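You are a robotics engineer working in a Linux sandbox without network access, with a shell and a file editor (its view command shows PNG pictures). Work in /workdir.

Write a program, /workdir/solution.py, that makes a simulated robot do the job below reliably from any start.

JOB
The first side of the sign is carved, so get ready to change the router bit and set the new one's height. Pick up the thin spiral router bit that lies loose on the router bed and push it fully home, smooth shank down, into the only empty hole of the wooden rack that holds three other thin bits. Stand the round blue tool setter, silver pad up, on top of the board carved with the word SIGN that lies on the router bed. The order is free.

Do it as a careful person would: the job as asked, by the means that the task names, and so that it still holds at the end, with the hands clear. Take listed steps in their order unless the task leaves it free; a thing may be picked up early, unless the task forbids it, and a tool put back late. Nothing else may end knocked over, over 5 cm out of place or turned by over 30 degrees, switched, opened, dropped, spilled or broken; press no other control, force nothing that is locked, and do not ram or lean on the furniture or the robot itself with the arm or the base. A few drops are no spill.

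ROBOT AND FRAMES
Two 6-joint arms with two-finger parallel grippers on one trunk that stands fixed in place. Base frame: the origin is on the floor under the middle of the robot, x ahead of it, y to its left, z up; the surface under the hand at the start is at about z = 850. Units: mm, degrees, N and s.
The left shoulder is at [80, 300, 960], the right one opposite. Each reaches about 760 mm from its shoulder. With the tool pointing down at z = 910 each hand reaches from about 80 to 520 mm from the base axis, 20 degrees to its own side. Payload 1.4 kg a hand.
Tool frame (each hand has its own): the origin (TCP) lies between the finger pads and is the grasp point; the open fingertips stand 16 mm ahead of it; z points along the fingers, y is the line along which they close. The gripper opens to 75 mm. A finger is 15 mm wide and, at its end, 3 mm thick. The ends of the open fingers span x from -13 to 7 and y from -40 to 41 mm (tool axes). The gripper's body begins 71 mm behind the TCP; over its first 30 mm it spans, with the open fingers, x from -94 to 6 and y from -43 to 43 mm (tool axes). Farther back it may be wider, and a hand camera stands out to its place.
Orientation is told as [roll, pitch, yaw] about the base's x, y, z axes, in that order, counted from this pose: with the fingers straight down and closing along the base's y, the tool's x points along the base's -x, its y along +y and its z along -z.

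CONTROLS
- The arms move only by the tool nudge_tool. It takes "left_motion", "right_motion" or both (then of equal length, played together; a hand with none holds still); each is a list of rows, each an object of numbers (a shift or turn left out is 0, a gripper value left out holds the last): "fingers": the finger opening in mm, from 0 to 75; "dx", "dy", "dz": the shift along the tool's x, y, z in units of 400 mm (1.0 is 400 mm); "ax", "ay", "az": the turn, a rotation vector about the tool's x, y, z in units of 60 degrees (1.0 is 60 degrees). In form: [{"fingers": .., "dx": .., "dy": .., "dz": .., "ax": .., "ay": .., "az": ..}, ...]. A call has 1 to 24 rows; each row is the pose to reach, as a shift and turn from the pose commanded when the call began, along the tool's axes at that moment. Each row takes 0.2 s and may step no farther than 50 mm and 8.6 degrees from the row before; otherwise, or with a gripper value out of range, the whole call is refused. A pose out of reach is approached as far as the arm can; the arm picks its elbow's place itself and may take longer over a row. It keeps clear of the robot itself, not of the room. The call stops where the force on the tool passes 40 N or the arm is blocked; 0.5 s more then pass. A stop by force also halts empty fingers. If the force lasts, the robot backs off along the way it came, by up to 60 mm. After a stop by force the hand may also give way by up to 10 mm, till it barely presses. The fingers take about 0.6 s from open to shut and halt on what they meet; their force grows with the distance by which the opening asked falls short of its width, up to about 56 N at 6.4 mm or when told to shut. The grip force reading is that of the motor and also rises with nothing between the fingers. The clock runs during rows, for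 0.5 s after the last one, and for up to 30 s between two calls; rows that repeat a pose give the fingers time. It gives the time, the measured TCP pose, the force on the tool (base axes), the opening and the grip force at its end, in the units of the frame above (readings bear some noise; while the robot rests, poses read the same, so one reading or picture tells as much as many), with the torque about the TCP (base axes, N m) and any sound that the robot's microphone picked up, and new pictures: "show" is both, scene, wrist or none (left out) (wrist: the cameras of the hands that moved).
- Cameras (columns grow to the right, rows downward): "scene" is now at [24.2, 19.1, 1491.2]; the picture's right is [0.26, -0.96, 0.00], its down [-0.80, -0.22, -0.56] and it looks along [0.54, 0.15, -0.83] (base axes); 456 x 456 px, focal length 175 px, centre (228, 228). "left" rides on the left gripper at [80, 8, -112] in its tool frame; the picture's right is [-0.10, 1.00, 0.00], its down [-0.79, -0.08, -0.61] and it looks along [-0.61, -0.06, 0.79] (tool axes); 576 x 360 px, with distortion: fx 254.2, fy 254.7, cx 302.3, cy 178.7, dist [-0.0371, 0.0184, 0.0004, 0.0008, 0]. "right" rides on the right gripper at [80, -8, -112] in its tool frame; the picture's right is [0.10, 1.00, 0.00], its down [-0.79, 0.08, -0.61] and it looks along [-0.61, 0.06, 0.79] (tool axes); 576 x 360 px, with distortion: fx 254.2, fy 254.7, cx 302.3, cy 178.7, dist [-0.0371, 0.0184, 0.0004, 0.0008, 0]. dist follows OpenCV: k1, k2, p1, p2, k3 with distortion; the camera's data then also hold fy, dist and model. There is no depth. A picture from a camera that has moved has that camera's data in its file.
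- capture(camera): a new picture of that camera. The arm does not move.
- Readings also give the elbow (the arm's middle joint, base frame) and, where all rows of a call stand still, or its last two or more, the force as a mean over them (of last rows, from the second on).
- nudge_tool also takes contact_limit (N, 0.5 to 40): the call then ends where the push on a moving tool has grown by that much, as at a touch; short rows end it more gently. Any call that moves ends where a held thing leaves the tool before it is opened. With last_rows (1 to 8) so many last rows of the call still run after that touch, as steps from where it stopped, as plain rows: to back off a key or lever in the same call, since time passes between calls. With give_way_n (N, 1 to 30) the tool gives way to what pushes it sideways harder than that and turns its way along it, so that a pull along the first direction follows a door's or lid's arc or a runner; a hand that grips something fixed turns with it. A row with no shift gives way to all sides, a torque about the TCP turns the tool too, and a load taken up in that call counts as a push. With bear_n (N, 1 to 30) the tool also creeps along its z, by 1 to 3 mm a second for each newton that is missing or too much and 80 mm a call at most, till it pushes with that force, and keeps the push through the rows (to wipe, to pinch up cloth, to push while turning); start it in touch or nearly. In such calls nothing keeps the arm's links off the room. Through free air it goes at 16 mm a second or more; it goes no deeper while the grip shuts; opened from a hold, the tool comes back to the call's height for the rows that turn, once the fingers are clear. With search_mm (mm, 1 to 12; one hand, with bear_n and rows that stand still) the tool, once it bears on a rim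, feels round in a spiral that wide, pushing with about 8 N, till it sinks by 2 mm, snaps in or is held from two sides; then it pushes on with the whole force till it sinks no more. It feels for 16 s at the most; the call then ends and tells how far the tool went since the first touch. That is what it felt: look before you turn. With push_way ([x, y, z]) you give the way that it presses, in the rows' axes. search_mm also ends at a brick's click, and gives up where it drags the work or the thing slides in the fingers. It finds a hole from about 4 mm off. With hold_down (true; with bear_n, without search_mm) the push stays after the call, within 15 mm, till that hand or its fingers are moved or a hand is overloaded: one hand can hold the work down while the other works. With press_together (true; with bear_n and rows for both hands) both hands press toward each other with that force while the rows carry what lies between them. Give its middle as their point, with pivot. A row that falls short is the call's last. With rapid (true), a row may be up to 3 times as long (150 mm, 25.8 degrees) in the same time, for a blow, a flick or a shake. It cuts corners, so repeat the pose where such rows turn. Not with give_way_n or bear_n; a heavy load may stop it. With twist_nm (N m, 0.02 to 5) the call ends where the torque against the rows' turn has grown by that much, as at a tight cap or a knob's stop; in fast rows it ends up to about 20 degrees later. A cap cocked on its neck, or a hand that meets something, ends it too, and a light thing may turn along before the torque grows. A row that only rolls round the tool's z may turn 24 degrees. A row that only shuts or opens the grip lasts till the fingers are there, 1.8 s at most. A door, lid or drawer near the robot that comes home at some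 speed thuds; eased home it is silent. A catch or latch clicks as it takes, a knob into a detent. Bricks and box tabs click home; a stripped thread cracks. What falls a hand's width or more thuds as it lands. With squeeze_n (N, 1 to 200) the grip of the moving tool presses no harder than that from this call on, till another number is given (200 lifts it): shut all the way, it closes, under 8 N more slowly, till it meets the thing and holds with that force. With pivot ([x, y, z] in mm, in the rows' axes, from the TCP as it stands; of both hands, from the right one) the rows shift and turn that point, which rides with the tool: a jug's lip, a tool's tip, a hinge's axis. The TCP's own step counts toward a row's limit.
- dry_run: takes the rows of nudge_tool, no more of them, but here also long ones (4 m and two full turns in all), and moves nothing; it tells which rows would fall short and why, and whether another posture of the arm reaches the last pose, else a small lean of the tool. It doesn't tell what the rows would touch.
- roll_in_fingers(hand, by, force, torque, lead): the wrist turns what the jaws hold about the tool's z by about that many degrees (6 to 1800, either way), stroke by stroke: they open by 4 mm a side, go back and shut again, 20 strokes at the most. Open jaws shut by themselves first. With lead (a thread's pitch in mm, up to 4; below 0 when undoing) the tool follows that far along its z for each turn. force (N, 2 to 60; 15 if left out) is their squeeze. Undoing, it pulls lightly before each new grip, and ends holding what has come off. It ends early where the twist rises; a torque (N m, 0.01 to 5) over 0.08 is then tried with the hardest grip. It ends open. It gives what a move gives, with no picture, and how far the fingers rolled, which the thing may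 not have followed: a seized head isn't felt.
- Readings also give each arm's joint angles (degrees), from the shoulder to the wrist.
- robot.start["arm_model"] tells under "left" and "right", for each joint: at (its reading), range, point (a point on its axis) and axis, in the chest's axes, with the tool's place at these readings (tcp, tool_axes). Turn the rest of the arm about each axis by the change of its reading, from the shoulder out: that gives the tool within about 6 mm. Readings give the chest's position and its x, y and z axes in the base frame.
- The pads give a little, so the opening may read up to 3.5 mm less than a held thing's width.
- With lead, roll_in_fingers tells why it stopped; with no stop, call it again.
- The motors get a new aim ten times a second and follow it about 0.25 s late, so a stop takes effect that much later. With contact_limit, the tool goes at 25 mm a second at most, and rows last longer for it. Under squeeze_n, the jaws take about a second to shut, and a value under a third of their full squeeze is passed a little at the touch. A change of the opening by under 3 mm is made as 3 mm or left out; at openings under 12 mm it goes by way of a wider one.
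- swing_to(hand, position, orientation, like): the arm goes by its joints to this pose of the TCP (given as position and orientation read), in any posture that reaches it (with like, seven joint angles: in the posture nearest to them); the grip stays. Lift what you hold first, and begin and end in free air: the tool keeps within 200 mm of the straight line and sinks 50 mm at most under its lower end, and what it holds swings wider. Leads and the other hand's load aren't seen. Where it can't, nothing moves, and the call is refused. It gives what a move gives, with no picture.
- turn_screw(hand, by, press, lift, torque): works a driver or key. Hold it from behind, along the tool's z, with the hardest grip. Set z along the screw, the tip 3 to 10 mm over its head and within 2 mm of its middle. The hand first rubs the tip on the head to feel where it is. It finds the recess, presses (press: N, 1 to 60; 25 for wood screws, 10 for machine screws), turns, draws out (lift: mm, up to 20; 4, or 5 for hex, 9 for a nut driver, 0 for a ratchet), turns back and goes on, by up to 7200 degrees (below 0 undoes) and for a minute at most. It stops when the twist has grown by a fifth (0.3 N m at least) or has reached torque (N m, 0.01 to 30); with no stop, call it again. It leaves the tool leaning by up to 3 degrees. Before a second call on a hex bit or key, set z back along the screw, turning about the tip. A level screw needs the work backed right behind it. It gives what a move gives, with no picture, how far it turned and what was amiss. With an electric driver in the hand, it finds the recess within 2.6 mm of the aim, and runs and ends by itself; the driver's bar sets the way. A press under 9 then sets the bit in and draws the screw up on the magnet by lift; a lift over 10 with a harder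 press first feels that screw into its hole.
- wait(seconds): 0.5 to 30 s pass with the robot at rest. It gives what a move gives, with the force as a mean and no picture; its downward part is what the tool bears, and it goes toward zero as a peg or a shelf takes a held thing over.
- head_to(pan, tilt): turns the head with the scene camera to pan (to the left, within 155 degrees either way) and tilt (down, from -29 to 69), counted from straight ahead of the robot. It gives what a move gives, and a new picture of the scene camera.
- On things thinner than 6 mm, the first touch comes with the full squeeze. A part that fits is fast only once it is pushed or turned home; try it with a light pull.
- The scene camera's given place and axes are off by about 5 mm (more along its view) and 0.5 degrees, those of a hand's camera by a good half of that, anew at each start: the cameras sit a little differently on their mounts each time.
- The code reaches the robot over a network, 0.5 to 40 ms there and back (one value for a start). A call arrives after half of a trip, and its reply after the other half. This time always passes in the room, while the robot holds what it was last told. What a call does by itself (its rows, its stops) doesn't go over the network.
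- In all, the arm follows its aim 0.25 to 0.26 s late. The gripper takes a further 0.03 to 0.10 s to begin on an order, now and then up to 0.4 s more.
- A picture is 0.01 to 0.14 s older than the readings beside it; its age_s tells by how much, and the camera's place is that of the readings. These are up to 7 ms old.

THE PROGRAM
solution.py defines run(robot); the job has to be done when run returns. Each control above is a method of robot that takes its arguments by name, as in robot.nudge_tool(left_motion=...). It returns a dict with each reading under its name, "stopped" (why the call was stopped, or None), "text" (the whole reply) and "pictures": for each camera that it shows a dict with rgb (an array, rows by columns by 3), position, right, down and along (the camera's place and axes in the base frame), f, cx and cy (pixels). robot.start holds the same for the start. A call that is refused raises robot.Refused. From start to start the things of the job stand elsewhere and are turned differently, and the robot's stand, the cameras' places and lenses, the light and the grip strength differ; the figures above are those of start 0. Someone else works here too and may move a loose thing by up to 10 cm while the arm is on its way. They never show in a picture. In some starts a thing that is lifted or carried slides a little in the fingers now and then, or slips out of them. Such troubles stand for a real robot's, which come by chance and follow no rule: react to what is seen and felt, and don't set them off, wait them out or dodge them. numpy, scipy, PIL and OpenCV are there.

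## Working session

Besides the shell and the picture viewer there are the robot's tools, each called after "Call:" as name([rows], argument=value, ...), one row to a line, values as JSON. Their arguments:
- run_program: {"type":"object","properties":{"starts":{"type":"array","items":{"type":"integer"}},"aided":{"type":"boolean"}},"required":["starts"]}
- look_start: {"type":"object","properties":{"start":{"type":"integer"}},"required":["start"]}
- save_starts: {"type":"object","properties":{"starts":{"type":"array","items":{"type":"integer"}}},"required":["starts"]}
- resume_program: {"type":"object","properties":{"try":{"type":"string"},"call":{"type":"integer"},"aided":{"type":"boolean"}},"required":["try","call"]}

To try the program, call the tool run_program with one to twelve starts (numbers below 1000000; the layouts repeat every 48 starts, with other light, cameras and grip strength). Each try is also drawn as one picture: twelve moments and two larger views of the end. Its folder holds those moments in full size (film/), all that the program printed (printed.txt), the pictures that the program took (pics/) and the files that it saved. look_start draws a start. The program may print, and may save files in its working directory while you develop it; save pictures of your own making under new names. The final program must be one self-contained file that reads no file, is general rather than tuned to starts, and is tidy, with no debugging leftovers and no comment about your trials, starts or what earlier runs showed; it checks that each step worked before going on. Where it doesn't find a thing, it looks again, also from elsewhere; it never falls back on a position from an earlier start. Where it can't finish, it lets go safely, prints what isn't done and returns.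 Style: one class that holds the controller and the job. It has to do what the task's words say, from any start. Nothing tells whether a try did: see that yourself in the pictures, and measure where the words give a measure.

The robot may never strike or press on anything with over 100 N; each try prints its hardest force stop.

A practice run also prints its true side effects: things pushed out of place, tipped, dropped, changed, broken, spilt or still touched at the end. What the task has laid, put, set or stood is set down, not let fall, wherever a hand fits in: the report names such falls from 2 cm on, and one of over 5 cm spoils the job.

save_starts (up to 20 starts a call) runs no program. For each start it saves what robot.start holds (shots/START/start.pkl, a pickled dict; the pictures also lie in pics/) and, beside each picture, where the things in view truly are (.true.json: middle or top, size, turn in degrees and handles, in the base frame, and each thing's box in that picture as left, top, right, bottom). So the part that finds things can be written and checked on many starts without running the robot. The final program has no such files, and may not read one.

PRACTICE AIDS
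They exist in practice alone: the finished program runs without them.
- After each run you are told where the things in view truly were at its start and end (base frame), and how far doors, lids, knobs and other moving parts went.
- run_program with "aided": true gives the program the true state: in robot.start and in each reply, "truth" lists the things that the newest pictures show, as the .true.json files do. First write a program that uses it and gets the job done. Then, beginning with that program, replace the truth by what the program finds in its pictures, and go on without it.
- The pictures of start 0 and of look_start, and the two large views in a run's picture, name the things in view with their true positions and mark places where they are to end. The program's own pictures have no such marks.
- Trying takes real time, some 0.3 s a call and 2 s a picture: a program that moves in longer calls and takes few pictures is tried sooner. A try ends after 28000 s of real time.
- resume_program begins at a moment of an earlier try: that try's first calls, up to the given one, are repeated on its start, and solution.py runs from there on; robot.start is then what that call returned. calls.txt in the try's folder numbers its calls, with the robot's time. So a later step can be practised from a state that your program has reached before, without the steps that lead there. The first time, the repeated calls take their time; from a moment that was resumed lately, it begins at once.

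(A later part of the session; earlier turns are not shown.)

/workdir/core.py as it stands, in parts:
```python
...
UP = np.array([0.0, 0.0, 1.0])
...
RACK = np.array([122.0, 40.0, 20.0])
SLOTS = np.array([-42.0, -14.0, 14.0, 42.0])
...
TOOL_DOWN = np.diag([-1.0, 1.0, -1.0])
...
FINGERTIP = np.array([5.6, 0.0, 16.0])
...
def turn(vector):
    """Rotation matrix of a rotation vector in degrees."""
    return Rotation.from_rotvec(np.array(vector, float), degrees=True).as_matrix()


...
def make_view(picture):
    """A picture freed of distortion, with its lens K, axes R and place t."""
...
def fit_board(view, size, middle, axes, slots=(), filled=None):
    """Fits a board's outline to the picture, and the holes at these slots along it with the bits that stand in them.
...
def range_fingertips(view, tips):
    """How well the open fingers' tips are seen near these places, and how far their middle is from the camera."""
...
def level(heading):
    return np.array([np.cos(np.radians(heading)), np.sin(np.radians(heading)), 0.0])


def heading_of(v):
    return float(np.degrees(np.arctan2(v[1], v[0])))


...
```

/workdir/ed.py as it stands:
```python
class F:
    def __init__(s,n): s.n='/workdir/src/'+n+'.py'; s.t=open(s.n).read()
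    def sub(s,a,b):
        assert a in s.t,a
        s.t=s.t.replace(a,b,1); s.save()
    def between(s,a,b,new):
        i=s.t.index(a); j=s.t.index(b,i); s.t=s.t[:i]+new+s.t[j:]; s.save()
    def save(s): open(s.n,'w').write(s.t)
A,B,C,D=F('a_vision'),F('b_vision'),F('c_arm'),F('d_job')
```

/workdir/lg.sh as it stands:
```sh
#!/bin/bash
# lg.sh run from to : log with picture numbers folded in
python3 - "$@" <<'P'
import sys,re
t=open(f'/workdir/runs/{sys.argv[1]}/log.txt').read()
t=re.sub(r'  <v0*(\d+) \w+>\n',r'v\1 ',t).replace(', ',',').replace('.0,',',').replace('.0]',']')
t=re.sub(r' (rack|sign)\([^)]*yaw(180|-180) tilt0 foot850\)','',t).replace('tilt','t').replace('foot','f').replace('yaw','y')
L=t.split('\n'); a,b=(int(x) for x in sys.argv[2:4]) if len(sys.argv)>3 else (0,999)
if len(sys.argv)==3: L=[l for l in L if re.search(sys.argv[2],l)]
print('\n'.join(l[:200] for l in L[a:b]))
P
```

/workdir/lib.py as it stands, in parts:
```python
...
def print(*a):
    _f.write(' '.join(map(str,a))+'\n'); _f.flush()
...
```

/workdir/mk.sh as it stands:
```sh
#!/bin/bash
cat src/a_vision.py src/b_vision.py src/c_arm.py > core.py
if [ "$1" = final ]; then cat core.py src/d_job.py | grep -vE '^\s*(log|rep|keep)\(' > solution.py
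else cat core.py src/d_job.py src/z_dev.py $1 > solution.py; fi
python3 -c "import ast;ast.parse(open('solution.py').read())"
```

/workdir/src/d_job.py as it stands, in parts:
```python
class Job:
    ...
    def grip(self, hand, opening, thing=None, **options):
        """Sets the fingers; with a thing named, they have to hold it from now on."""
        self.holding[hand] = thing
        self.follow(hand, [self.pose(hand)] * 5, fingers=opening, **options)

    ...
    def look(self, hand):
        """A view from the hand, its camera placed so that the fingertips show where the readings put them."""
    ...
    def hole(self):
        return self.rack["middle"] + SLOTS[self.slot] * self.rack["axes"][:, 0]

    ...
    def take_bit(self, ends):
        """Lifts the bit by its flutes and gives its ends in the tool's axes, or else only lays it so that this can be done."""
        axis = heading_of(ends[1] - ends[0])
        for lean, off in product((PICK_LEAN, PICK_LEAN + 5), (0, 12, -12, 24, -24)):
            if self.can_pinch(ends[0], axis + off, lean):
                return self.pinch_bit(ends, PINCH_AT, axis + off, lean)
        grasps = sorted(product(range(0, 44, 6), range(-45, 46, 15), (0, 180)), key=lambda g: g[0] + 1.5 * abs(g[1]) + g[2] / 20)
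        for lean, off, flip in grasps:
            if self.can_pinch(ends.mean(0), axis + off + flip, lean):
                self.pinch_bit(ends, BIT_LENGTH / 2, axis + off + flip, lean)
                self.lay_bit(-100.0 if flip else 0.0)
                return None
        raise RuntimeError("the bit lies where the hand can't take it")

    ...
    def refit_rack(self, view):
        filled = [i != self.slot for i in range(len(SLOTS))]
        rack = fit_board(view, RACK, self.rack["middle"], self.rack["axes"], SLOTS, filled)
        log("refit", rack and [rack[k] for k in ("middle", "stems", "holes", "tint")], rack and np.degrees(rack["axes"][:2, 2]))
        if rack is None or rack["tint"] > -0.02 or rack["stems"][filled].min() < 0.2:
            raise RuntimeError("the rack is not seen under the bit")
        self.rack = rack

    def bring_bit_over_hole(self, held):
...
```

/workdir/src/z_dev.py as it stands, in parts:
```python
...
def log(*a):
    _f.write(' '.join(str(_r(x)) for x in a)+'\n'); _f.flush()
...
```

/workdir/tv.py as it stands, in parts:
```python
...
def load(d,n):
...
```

View /workdir/runs/028_start34/film.png

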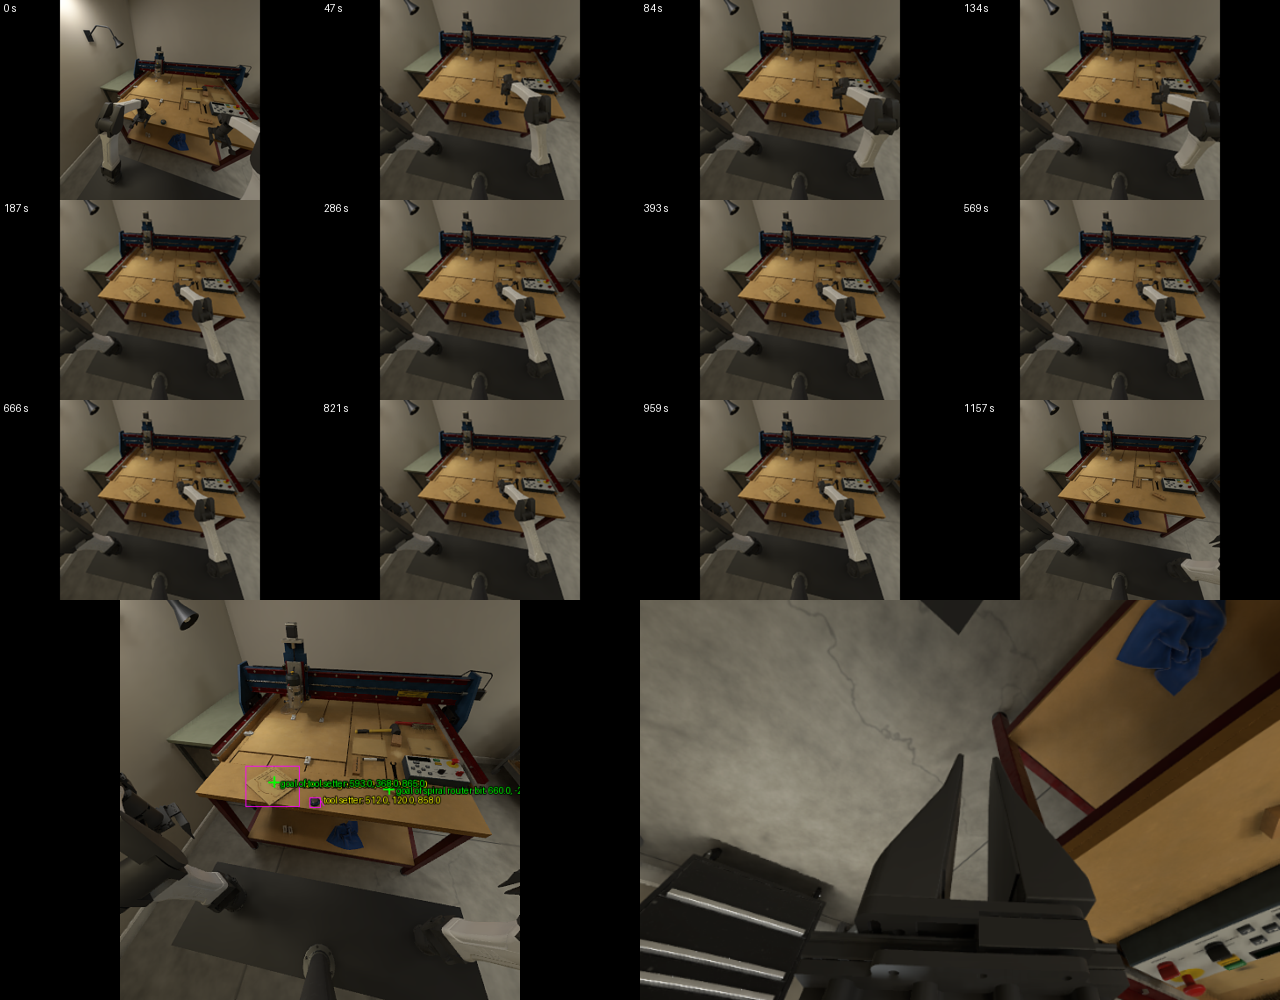

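```bash
cd /workdir && ./lg.sh 028_start34 0 48 | cut -c1-210; cat sv.py tv.py; ./lg.sh 028_start22 'lying|racking|top|peck|landed|TROU|depth|home|rele|height|laid|range|over rack|square|pinch' | cut -c1-170
```

```text
v1 rack places [[627.9,-266.7,870],[775.7,-234.8,870],[741,-71.4,870]]
range 0.536 139.069
v2 rack [[626.3,-271.8,875.8],[0.48,0.61,0.63,0],[0.8,0.78,0.73,0.61],-0.048]
search None [[616.9,-130.8,851.6]]
v3 close look [[605.4,-123.8,851.6,647.3,-123.4,851.6],[743.4,4.9,851.6,797.1,6.6,851.6]]
flutes 1.046
   press 3.0 [1,-0.2,3.9,2.7,3.3,0.9,1.3,3,2.4,1.5,0.8,0.1,0]
v4  [42s] at bit ft [614,-123.5,856.5] [0.8,-40.2,-0.3] w 25.9  bit(619,-130,852 y90 t90 f850)
pinch off [-4.2,-1.87,1.62] length 38.043
   press 3.0 [1.7,3.1,3.1,0.3,5.3,-0.4,1.5,4,3.4,1,2.4,2.2,0.4,0.5,-0.1,0.3]
v5  [61s] at bit ft [610.3,-125.6,855.7] [0.6,-39.2,0] w 25.9  bit(619,-130,852 y90 t90 f850)
pinch off [1.82,-1.47,1.59] length 38.062
lying [[2.98,-1.4,-4.53],[-26.43,-1.67,19.63]]
 [62s] pinched ft [612.2,-126.8,855.7] [0.4,-39.7,0] w 1.5  bit(621,-130,852 y90 t90 f850)
v6 racking [19.712,-57] 50.602
 [73s] over rack ft [599.9,-233.7,943.3] [1.3,50.5,124] w 1.5  bit(601,-239,927 y-129 t176 f908)
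v7 rack [[628.9,-260.7,883.9],[0.44,0.52,0.62,-0.08],[0.68,0.68,0.64,0.67],-0.044]
v8 refit [[630.2,-259.3,889.3],[0.41,0.55,0.61,-0],[0.71,0.7,0.44,-0],-0.042] [-2.87,-1.82]
t [2.14,-2.82,0.02]
 [75s] square ft [629.2,-220.2,951.1] [0.2,50.9,123.3] w 1.5  bit(629,-226,932 y-129 t176 f913)
v9 refit [[624.3,-239.7,922.4],[-0.12,-0.11,-0.09,-0],[-0.08,-0.12,-0.16,-0],-0.014] [-4.44,-8.74]
TROUBLE the rack is not seen under the bit
 [76s] trouble ft [628.9,-220,940.6] [-4,51,120.2] w 1.5  bit(633,-224,928 y-129 t177 f909)
   press 3.0 [3.8,3.7,3.9,3.2,2.1,3,3.1,2.3,3.6,2.7,3.5,3.6,2.9,1.4,3.7,2.1,1.6,0.2,0]
 [108s] laid ft [533.2,-218.1,888.1] [0.7,-38.2,9.6] w 15.9  bit(542,-219,851 y100 t90 f849)
rack places [[630.2,-259.3,889.3]]
range 0.552 136.197
v10 rack [[630.4,-274.7,878.6],[0.48,0.6,0.63,-0],[0.76,0.77,0.73,0.59],-0.048]
search None []
v11 search [535.5,-219.2,855.5] [[548.1,-218.7,851.6],[680.4,-324.4,851.6],[680,-290.1,851.6]]
v12 close look [[525.7,-221.4,851.6,564.7,-214,851.6],[664.5,-290.1,851.6,700.8,-298.4,851.6],[665.8,-324.2,851.6,703.8,-339,851.6]]
flutes 0.298
v13 close look [[526,-221.9,851.6,565.9,-214.2,851.6],[673.9,-251.3,851.6,720.7,-244.9,851.6],[674.1,-287.4,851.6,724.5,-290,851.6],[674.8,-323.7,851.6,726.7,-335.7,851.6]]
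flutes 1.658
   press 3.0 [-0.5,2.9,1.5,1.8,1.1,2.7,2.9,2.8,2.3,3.4,2.2,0.2,0.3,0.2]
v14  [140s] at bit ft [533,-220.8,854.1] [-0.3,-39.4,11] w 25.9  bit(542,-219,851 y100 t90 f849)
pinch off [0.74,2.23,1.61] length 37.943
lying [[3.84,2.36,-5.18],[-25.64,1.59,18.69]]
 [142s] pinched ft [537.2,-222.7,854.8] [-1.1,-40.5,10.8] w 1.5  bit(546,-225,852 y98 t87 f849)
v15 racking [18.942,-57] 50.994
 [152s] over rack ft [605.3,-236,954.9] [0.1,50.9,123.2] w 1.5  bit(607,-241,938 y-123 t176 f919)
v16 rack [[628.6,-260.5,885.5],[0.42,0.56,0.58,-0.1],[0.66,0.65,0.61,0.64],-0.045]
v17 refit [[628.7,-259.9,886],[0.42,0.51,0.55,-0],[0.65,0.66,0.56,-0],-0.045] [-2.42,-1.36]
t [1.44,-2.89,-0.01]
 [154s] square ft [628.8,-219.7,946] [0.7,50.8,123.9] w 1.5  bit(630,-225,929 y-122 t176 f910)
v18 refit [[626.8,-259.9,886.1],[0.42,0.51,0.56,0],[0.71,0.69,0.62,0],-0.043] [-2.1,-1.24]
t [0.8,-0.46,0.02]
 [155s] square ft [627.8,-219.7,933.2] [-2.6,51.5,121.4] w 1.5  bit(630,-225,916 y-122 t177 f897)
"""sv.py run cols scale x0,y0,x1,y1|- n n n : show kept views"""
import sys,pickle,cv2,numpy as np
d=sys.argv[1]; cols=int(sys.argv[2]); s=float(sys.argv[3]); box=sys.argv[4]; ims=[]
for n in sys.argv[5:]:
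    dd=d
    if ':' in n: dd,n=n.split(':')
    im=pickle.load(open(f'runs/{dd}/v{int(n):03}.pkl','rb'))['view']['rgb'][...,::-1]
    if box!='-': x0,y0,x1,y1=map(int,box.split(',')); im=im[y0:y1,x0:x1]
    ims.append(cv2.resize(im,None,fx=s,fy=s,interpolation=cv2.INTER_CUBIC if s>1 else cv2.INTER_AREA))
H=max(i.shape[0] for i in ims)+2;W=max(i.shape[1] for i in ims)+2
M=np.zeros(((len(ims)+cols-1)//cols*H,cols*W,3),np.uint8)
for k,i in enumerate(ims): M[k//cols*H:k//cols*H+i.shape[0],k%cols*W:k%cols*W+i.shape[1]]=i
cv2.imwrite('v/a.png',(255*(M/255.)**.75).astype(np.uint8))
from core import *
import pickle,glob
np.set_printoptions(precision=1,suppress=True,linewidth=200)
def load(d,n):
    r=pickle.load(open(f'runs/{d}/v{n:03}.pkl' if n is not None else d,'rb')); w=r['view']; K=w['K']
    v=make_view(dict(rgb=w['rgb'],f=K[0,0],fy=K[1,1],cx=K[0,2],cy=K[1,2],right=w['R'][:,0],down=w['R'][:,1],along=w['R'][:,2],position=w['t']))
    h=r['cam']; v['cam']=h; v['now']=r['now']; v['T']=r['truth']
    if h!='scene':
        v['fingertip']=w['fingertip']; v['hidden']=hand_mask(v['hue'].shape,w['fingertip'],.1 if h=='right' else -.1,r['now'][h+'_grip_width'])
        v['Rt']=Rotation.from_euler("xyz", r['now'][h + "_orientation"], degrees=True).as_matrix() @ TOOL_DOWN; v['ft']=np.array(r['now'][h+'_position'])+v['Rt']@FINGERTIP
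    return v
range 0.983 147.247
pinch off [1.09,1.22,1.55] length 37.764
lying [[3.39,1.17,-5.19],[-24.72,1.45,20.03]]
 [40s] pinched ft [412.7,-231.9,851.9] [-0.5,-40.5,1.3] w 1.3  bit(422,-234,852 y88 t90 f849)
v5 racking [37.8,-72] 48.104
 [50s] over rack ft [407.2,-328.1,947.2] [-0.3,48.2,108] w 1.3  bit(407,-329,938 y177 t179 f919)
 [52s] square ft [425.9,-327,927.6] [1,48.1,108.9] w 1.3  bit(426,-326,918 y177 t179 f899)
 [53s] square ft [431.5,-328.4,926] [-0.7,48.1,107.6] w 1.3  bit(431,-328,917 y177 t178 f898)
top [430,-320.9,866.4] seen [428.8,-327.8,867.2]
 [71s] top ft [430.4,-321.6,898.2] [0.5,49.5,108.5] w 1.3  bit(431,-323,889 y177 t179 f870)
peck 0 off [1.02,5.32,-0.06] aim [0,-0,0] z 866.363 height -1.476
   landed [-0.23,-0.3,-4.09]
depth 16.4 [0.31,0.6,-0] -1.699 [0.3,1,10.7]
 [100s] home ft [429.3,-327.6,881.8] [-2.5,49.8,106.6] w 1.3  bit(430,-328,873 y178 t178 f854)
 [103s] released ft [431.5,-326.6,883.8] [-4.3,49.9,104.9] w 20.2  bit(431,-328,873 y178 t180 f854)
range 0.978 147.552
height 25.0
```

```bash
cd /workdir && python3 sv.py 028_start34 2 1.1 - 2 7 8 9 19 20
```

```text
(no output)
```

View /workdir/v/a.png

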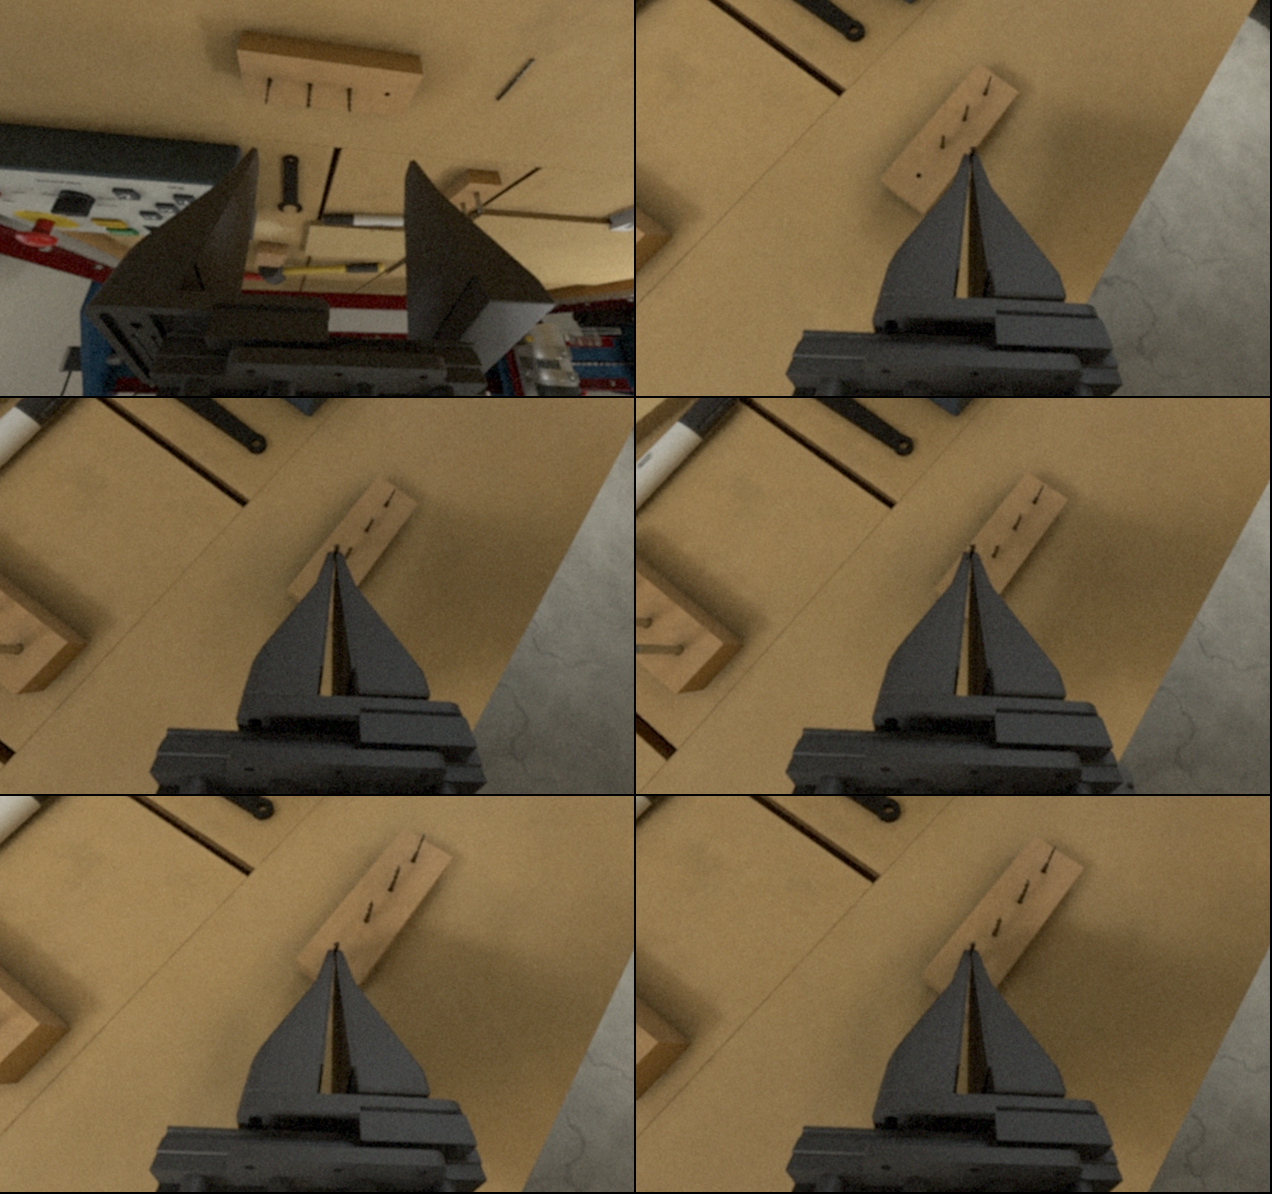

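```bash
cd /workdir && grep -E "steps|^ \[[0-9]+s\]    ft|^peck" runs/028_start34/log.txt | head -45 | sed 's/, /,/g' | cut -c1-230; grep -E "steps|press" runs/028_start22/log.txt | sed 's/, /,/g'; grep -A1 -B1 "^top" runs/028_start34/log.txt
```

```text
peck 0 off [-1.31,12.05,0.09] aim [0.0,-0.0,0.0] z 873.713 height -11.058
   steps [2.6,0.1,-0.1,0.1,0.1,-0.0,0.2,0.0,0.1,-0.1,-0.0]
 [213s]    ft [628.2,-224.1,905.9] [-5.6,51.5,118.7] w 1.5  bit(630,-228,889 yaw-122 tilt176 foot870) rack(631,-271,860 yaw180 tilt0 foot850)
peck 1 off [0.1,1.17,0.03] aim [0.06,-0.08,0.0] z 874.221 height -12.39
   steps [0.5,0.0,0.1,0.1,2.6,0.0,-0.0,0.7,-0.0,0.4,-0.2,0.1,-0.0,-0.0,0.3,-0.0,0.2,0.1,-0.1,0.1]
 [240s]    ft [629.6,-226.0,905.4] [-6.8,51.9,117.9] w 1.5  bit(632,-229,889 yaw-121 tilt176 foot870) rack(631,-271,860 yaw180 tilt0 foot850)
peck 2 off [1.07,0.54,0.04] aim [-0.02,-0.14,0.0] z 873.772 height -10.295
   steps [0.1,-0.0,0.0,0.3,2.8,-0.2,0.4,-0.1,0.2,-0.1,0.1,0.1,0.1,-0.1,0.1,0.2,0.1]
 [266s]    ft [630.5,-227.3,905.0] [-7.5,52.7,117.5] w 1.5  bit(633,-230,889 yaw-121 tilt175 foot870) rack(632,-272,860 yaw179 tilt0 foot850)
peck 3 off [1.12,0.24,0.03] aim [-0.02,-0.14,0.0] z 873.413 height -11.2
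   steps [0.3,0.9,0.3,0.4,-0.4,0.0,0.2,0.0,0.1,-0.0,0.1,0.2,0.1,0.1]
 [289s]    ft [632.7,-229.4,904.6] [-6.4,52.4,118.1] w 1.5  bit(634,-232,889 yaw-121 tilt174 foot870) rack(633,-272,860 yaw179 tilt0 foot850)
peck 4 off [2.04,-1.44,0.05] aim [-0.02,-0.14,0.0] z 872.985 height -10.933
   steps [0.7,1.4,0.2,0.1,0.0,-0.0,-0.1,0.2,0.0,-0.0,0.1,0.1]
 [310s]    ft [633.5,-228.7,905.2] [-5.8,52.3,118.6] w 1.5  bit(635,-231,889 yaw-121 tilt173 foot870) rack(631,-272,860 yaw-179 tilt0 foot850)
peck 5 off [5.4,-1.42,0.17] aim [-0.02,-0.14,0.0] z 873.535 height -9.216
   steps [1.5,-0.0,-3.3,0.8,4.4,-0.1,0.1,-0.0,0.1,0.2,0.2,-0.0,-0.1,0.0,0.1]
 [332s]    ft [629.5,-228.4,905.8] [-5.3,51.7,119.2] w 1.5  bit(631,-231,889 yaw-120 tilt173 foot870) rack(632,-272,860 yaw-179 tilt0 foot850)
peck 6 off [0.7,-1.68,0.02] aim [-0.08,-0.06,0.0] z 874.161 height -11.074
   steps [0.5,1.2,0.1,0.1,0.3,-0.1,0.1,0.0,0.3,-0.0,0.1,-0.0]
 [356s]    ft [628.8,-226.9,905.4] [-7.4,52.2,117.4] w 1.5  bit(631,-230,889 yaw-120 tilt172 foot870) rack(632,-272,860 yaw-180 tilt0 foot850)
peck 7 off [0.43,-0.47,0.01] aim [-0.39,0.21,0.0] z 873.777 height -10.761
   steps [1.6,1.6,0.5,0.2,-0.2,0.1,0.1,0.1,-0.0,-0.1,0.2,-0.1,0.1]
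 [380s]    ft [630.1,-227.5,905.3] [-7.4,51.8,117.4] w 1.5  bit(632,-229,889 yaw-120 tilt172 foot870) rack(633,-273,860 yaw180 tilt0 foot850)
peck 8 off [0.23,1.92,0.03] aim [-0.39,0.21,0.0] z 873.674 height -10.664
   steps [0.1,0.1,0.4,2.1,-0.0,-0.1,0.1,0.1,0.1,0.1,0.1,-0.0,0.1,0.1]
 [402s]    ft [631.9,-230.3,905.0] [-6.5,52.3,118.3] w 1.5  bit(633,-232,889 yaw-120 tilt172 foot870) rack(634,-274,860 yaw180 tilt0 foot850)
peck 9 off [0.4,-1.09,0.01] aim [-0.39,0.21,0.0] z 873.363 height -10.67
   steps [1.5,-0.0,1.1,1.5,0.2,0.0,-0.1,0.1,-0.0,0.1,-0.2,0.2,-0.0,0.2]
 [425s]    ft [633.2,-229.5,904.9] [-5.6,52.7,119.0] w 1.5  bit(635,-232,889 yaw-120 tilt172 foot870) rack(635,-274,860 yaw179 tilt0 foot850)
peck 10 off [0.52,-0.02,0.02] aim [-0.45,0.29,0.0] z 873.233 height -10.773
   steps [-0.8,-0.1,-3.6,0.1,2.0,4.1,0.1,-0.1,-0.2,0.2,0.2,0.1,-0.2,0.4,0.1,-0.1,0.1,0.1,-0.0,0.0,0.1,0.1,-0.0,-0.0]
 [455s]    ft [635.4,-230.3,905.0] [-7.0,53.3,117.6] w 1.5  bit(637,-232,889 yaw-120 tilt172 foot870) rack(636,-275,860 yaw179 tilt0 foot850)
peck 11 off [1.41,0.2,0.04] aim [-0.45,0.29,0.0] z 873.352 height -10.332
   steps [1.7,0.2,1.6,-0.2,0.4,-0.0,0.1,-0.2,0.2,0.2,0.1,-0.1,0.0,0.1,0.1]
 [477s]    ft [638.0,-232.2,904.6] [-4.9,51.0,119.4] w 1.5  bit(639,-234,889 yaw-120 tilt170 foot870) rack(637,-276,860 yaw179 tilt0 foot850)
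peck 12 off [1.84,-0.74,0.06] aim [-0.45,0.29,0.0] z 872.971 height -11.938
   steps [0.1,0.2,-0.2,0.4,0.7,-0.2,0.2,0.0,0.1,-0.0,-0.0,0.2,0.1,-0.1,0.2]
 [498s]    ft [635.8,-230.7,905.2] [-6.5,52.4,118.2] w 1.5  bit(638,-233,889 yaw-120 tilt170 foot870) rack(637,-276,860 yaw179 tilt0 foot850)
peck 13 off [0.85,-0.01,0.03] aim [-0.45,0.29,0.0] z 873.589 height -10.074
   steps [0.3,-3.9,0.4,0.1,4.8,0.3,-0.0,0.3,0.0,0.0,-0.1,0.1,0.0,0.1,-0.0]
 [523s]    ft [635.0,-230.9,905.4] [-7.7,51.8,117.3] w 1.5  bit(637,-233,889 yaw-119 tilt170 foot870) rack(637,-277,860 yaw179 tilt0 foot850)
peck 14 off [0.73,1.5,0.03] aim [-0.45,0.29,0.0] z 873.788 height -10.993
   steps [1.4,2.3,-0.1,0.3,-0.0,0.0,0.1,-0.1,-0.0,0.1,0.3,-0.1]
 [546s]    ft [635.6,-232.6,905.0] [-7.3,52.6,117.4] w 1.5  bit(637,-234,889 yaw-119 tilt170 foot870) rack(637,-277,860 yaw179 tilt0 foot850)
   press 3.0 [3.2,2.2,4.0,2.3,3.1,3.3,2.4,2.5,3.5,1.1,0.3,0.2]
   press 1.5 [1.1,1.3,0.2,0.9,1.3,0.4,1.5,2.1,1.2,1.8,2.1,1.5,1.2,0.7,1.5,0.1,-0.2,0.1]
   steps [0.5,1.6,0.4,1.5,0.7,0.6,0.5,2.8,0.3]
   press 2.0 [2.9,2.6,1.9,1.7,2.1,0.7,0.1,-0.0,0.0,0.1,0.1,0.1]
   press 1.5 [1.8, 0.1, 0.1, 2.1, -0.3, -0.1, 7.5, 0.1, 2.1, 0.2, -0.4, 2.9, 1.9, 5.3, 0.2, -0.0, 1.2, 0.9, -0.0, 0.6, 4.3, 1.5, 2.4, 0.2, -0.0, 0.1, -0.1, 1.4, 3.8, -0.1, 0.0, 0.1, 0.0, 0.2, -0.0, 0.0, 0.2, 0.2, 0.1, -0.0]
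top [626.7, -209.9, 873.7] seen [626.1, -217.9, 887.0]
 [194s] top ft [624.4, -211.4, 905.3] [-8.1, 53.7, 116.7] w 1.5  bit(628,-216,889 yaw-122 tilt176 foot870) rack(630,-270,860 yaw180 tilt0 foot850)
```

```bash
cd /workdir && ls shots | wc -l && cat > t_range.py <<'E'
from core import *
import pickle,glob
np.set_printoptions(precision=1,suppress=True,linewidth=200)
out=[]
for s in sorted(int(p.split('/')[1]) for p in glob.glob('shots/*/start.pkl')):
    st=pickle.load(open(f'shots/{s}/start.pkl','rb')); row=[s]
    for h in ('left','right'):
        v=make_view(st['pictures'][h]); R=Rotation.from_euler("xyz", st[h + "_orientation"], degrees=True).as_matrix() @ TOOL_DOWN
        ft=np.array(st[h+'_position'])+R@FINGERTIP
        sc,d=range_fingertips(v,ft+np.outer([-1,1],R[:,1])*(st[h+'_grip_width']+3)/2)
        row+=[round(sc,2),round(d,1),round(np.linalg.norm(ft-v['t']),1)]
    print(*row,end=' | ' if s%3!=2 else '\n')
E
python3 t_range.py
```

```text
48
0 0.89 144.7 148.1 0.93 142.2 148.1 | 1 0.79 144.5 148.3 0.95 142.2 147.7 | 2 0.83 151.1 148.2 0.96 150.4 148.0
3 0.86 148.3 148.5 0.76 146.7 147.9 | 4 0.65 145.1 148.4 0.96 145.2 147.9 | 5 0.9 150.8 148.9 0.81 143.0 147.8
6 0.75 143.5 148.8 0.98 150.0 147.8 | 7 0.97 140.7 148.7 0.71 149.1 147.8 | 8 0.98 148.2 148.7 0.97 146.0 147.8
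9 0.78 145.1 148.2 0.93 150.6 147.8 | 10 0.78 143.6 148.7 0.94 147.3 147.5 | 11 0.66 150.0 148.2 0.96 139.4 148.0
12 0.98 147.4 148.0 0.95 149.0 148.1 | 13 0.89 151.8 148.4 0.97 141.2 147.8 | 14 0.93 145.4 148.3 0.96 151.8 148.0
15 0.91 140.4 148.8 0.93 146.8 147.7 | 16 0.67 143.8 148.4 0.94 154.6 147.9 | 17 0.84 143.9 147.8 0.69 140.9 148.0
18 0.64 139.9 148.3 0.92 147.6 148.0 | 19 0.85 153.1 148.7 0.97 141.5 147.8 | 20 0.93 151.0 148.7 0.95 151.7 147.8
21 0.91 147.1 149.0 0.96 143.6 147.7 | 22 0.78 148.6 148.1 0.73 148.1 148.3 | 23 0.86 146.7 148.2 0.94 145.8 148.1
24 0.95 145.9 148.1 0.93 152.9 148.0 | 25 0.92 152.0 148.3 0.84 143.3 148.0 | 26 0.97 142.5 148.6 0.96 141.6 147.5
27 0.69 144.4 148.2 0.97 148.8 148.2 | 28 0.83 149.6 148.7 0.92 146.9 147.7 | 29 0.88 150.6 148.9 0.94 145.1 147.5
30 0.65 145.8 148.4 0.97 148.2 147.9 | 31 0.72 151.0 148.6 0.92 150.0 147.7 | 32 0.79 147.0 148.5 0.97 144.8 148.4
33 0.83 149.4 148.7 0.91 148.0 147.9 | 34 0.93 148.8 148.7 0.48 129.3 148.0 | 35 0.92 145.2 148.7 0.94 150.9 147.7
36 0.84 147.7 148.7 0.94 148.7 147.6 | 37 0.59 142.6 148.4 0.94 145.1 148.0 | 38 0.93 149.6 148.3 0.93 151.1 148.2
39 0.77 146.2 148.1 0.66 148.1 148.2 | 40 0.74 144.3 148.1 0.97 148.9 148.1 | 41 0.8 146.1 148.5 0.96 147.7 147.7
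42 0.5 139.6 148.7 0.98 149.0 147.7 | 43 0.87 142.8 148.7 0.72 141.8 147.8 | 44 0.93 152.1 148.7 0.97 146.6 147.7
45 0.75 147.5 148.5 0.95 146.2 147.9 | 46 0.6 140.5 148.2 0.95 150.8 148.0 | 47 0.74 139.2 148.2 0.96 143.0 147.9
```

```bash
cd /workdir && cat > e1.py <<'E'
from ed import *
D.sub('''        filled = [i != self.slot for i in range(len(SLOTS))]
        rack = fit_board(view, RACK, self.rack["middle"], self.rack["axes"], SLOTS, filled)
        log("refit", rack and [rack[k] for k in ("middle", "stems", "holes", "tint")], rack and np.degrees(rack["axes"][:2, 2]))
        if rack is None or rack["tint"] > -0.02 or rack["stems"][filled].min() < 0.2:
            raise RuntimeError("the rack is not seen under the bit")
        self.rack = rack
''','''        """Takes the rack's pose anew from a view in which the fingers hide the hole."""
        filled = [i != self.slot for i in range(len(SLOTS))]
        for off in [np.zeros(3)] + [14 * level(heading) for heading in range(0, 360, 60)]:
            rack = fit_board(view, RACK, self.rack["middle"] + off, self.rack["axes"], SLOTS, filled)
            log("refit", rack and [rack[k] for k in ("middle", "stems", "holes", "tint")], rack and np.degrees(rack["axes"][:2, 2]))
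            if rack and rack["tint"] < -0.025 and rack["stems"][filled].min() > 0.25 and np.linalg.norm(rack["middle"] - self.rack["middle"]) < 26:
                self.rack = rack
                return
        raise RuntimeError("the rack is not seen under the bit")
''')
D.sub('''        axis = heading_of(ends[1] - ends[0])
        for lean, off in product((PICK''','''        if not self.tip_ranges["right"]:
            self.grip("right", 75)
            self.look("right")
            self.grip("right", 0)
        axis = heading_of(ends[1] - ends[0])
        for lean, off in product((PICK''')
E
python3 e1.py && cat > t_refit.py <<'E'
from tv import *
v=load('028_start34',9); v8=load('028_start34',8)
import time
r8=fit_board(v8,RACK,np.array([628.9,-260.7,883.9]),turn(UP*90),SLOTS,[True,True,True,False]); print(r8)
for off in [np.zeros(3)] + [14 * level(heading) for heading in range(0, 360, 60)]:
    t=time.time(); r=fit_board(v,RACK,r8['middle']+off,r8['axes'],SLOTS,[True,True,True,False]); print(off, r and (r['middle'],r['stems'].round(2).tolist(),round(r['tint'],3)),round(time.time()-t,2))
E
./mk.sh && python3 t_refit.py
```

```text
{'middle': array([ 630.3, -259.4,  889. ]), 'axes': array([[-0., -1., -0.],
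       [ 1., -0., -0.],
       [ 0., -0.,  1.]]), 'holes': array([ 0.7,  0.7,  0.4, -0. ]), 'stems': array([ 0.4,  0.6,  0.6, -0. ]), 'tint': np.float64(-0.04255141053326748)}
[0. 0. 0.] (array([ 624.4, -239.9,  921. ]), [-0.12, -0.12, -0.09, -0.0], np.float64(-0.014)) 0.46
[14.  0.  0.] (array([ 639.2, -246.7,  908.7]), [0.06, 0.16, 0.05, -0.03], np.float64(0.007)) 0.49
[ 7.  12.1  0. ] (array([ 638. , -251.7,  889.1]), [0.1, -0.04, 0.54, -0.27], np.float64(-0.001)) 0.4
[-7.  12.1  0. ] (array([ 625. , -259.9,  884.1]), [0.44, 0.54, 0.66, 0.0], np.float64(-0.04)) 0.41
[-14.   0.   0.] (array([ 626.1, -263.7,  878.3]), [0.45, 0.52, 0.63, 0.0], np.float64(-0.04)) 0.42
[ -7.  -12.1   0. ] (array([ 623.1, -267.3,  895.5]), [0.13, -0.07, 0.02, -0.0], np.float64(-0.033)) 0.3
[  7.  -12.1   0. ] (array([ 625.6, -262.2,  883.7]), [0.41, 0.47, 0.55, 0.0], np.float64(-0.036)) 0.57
```

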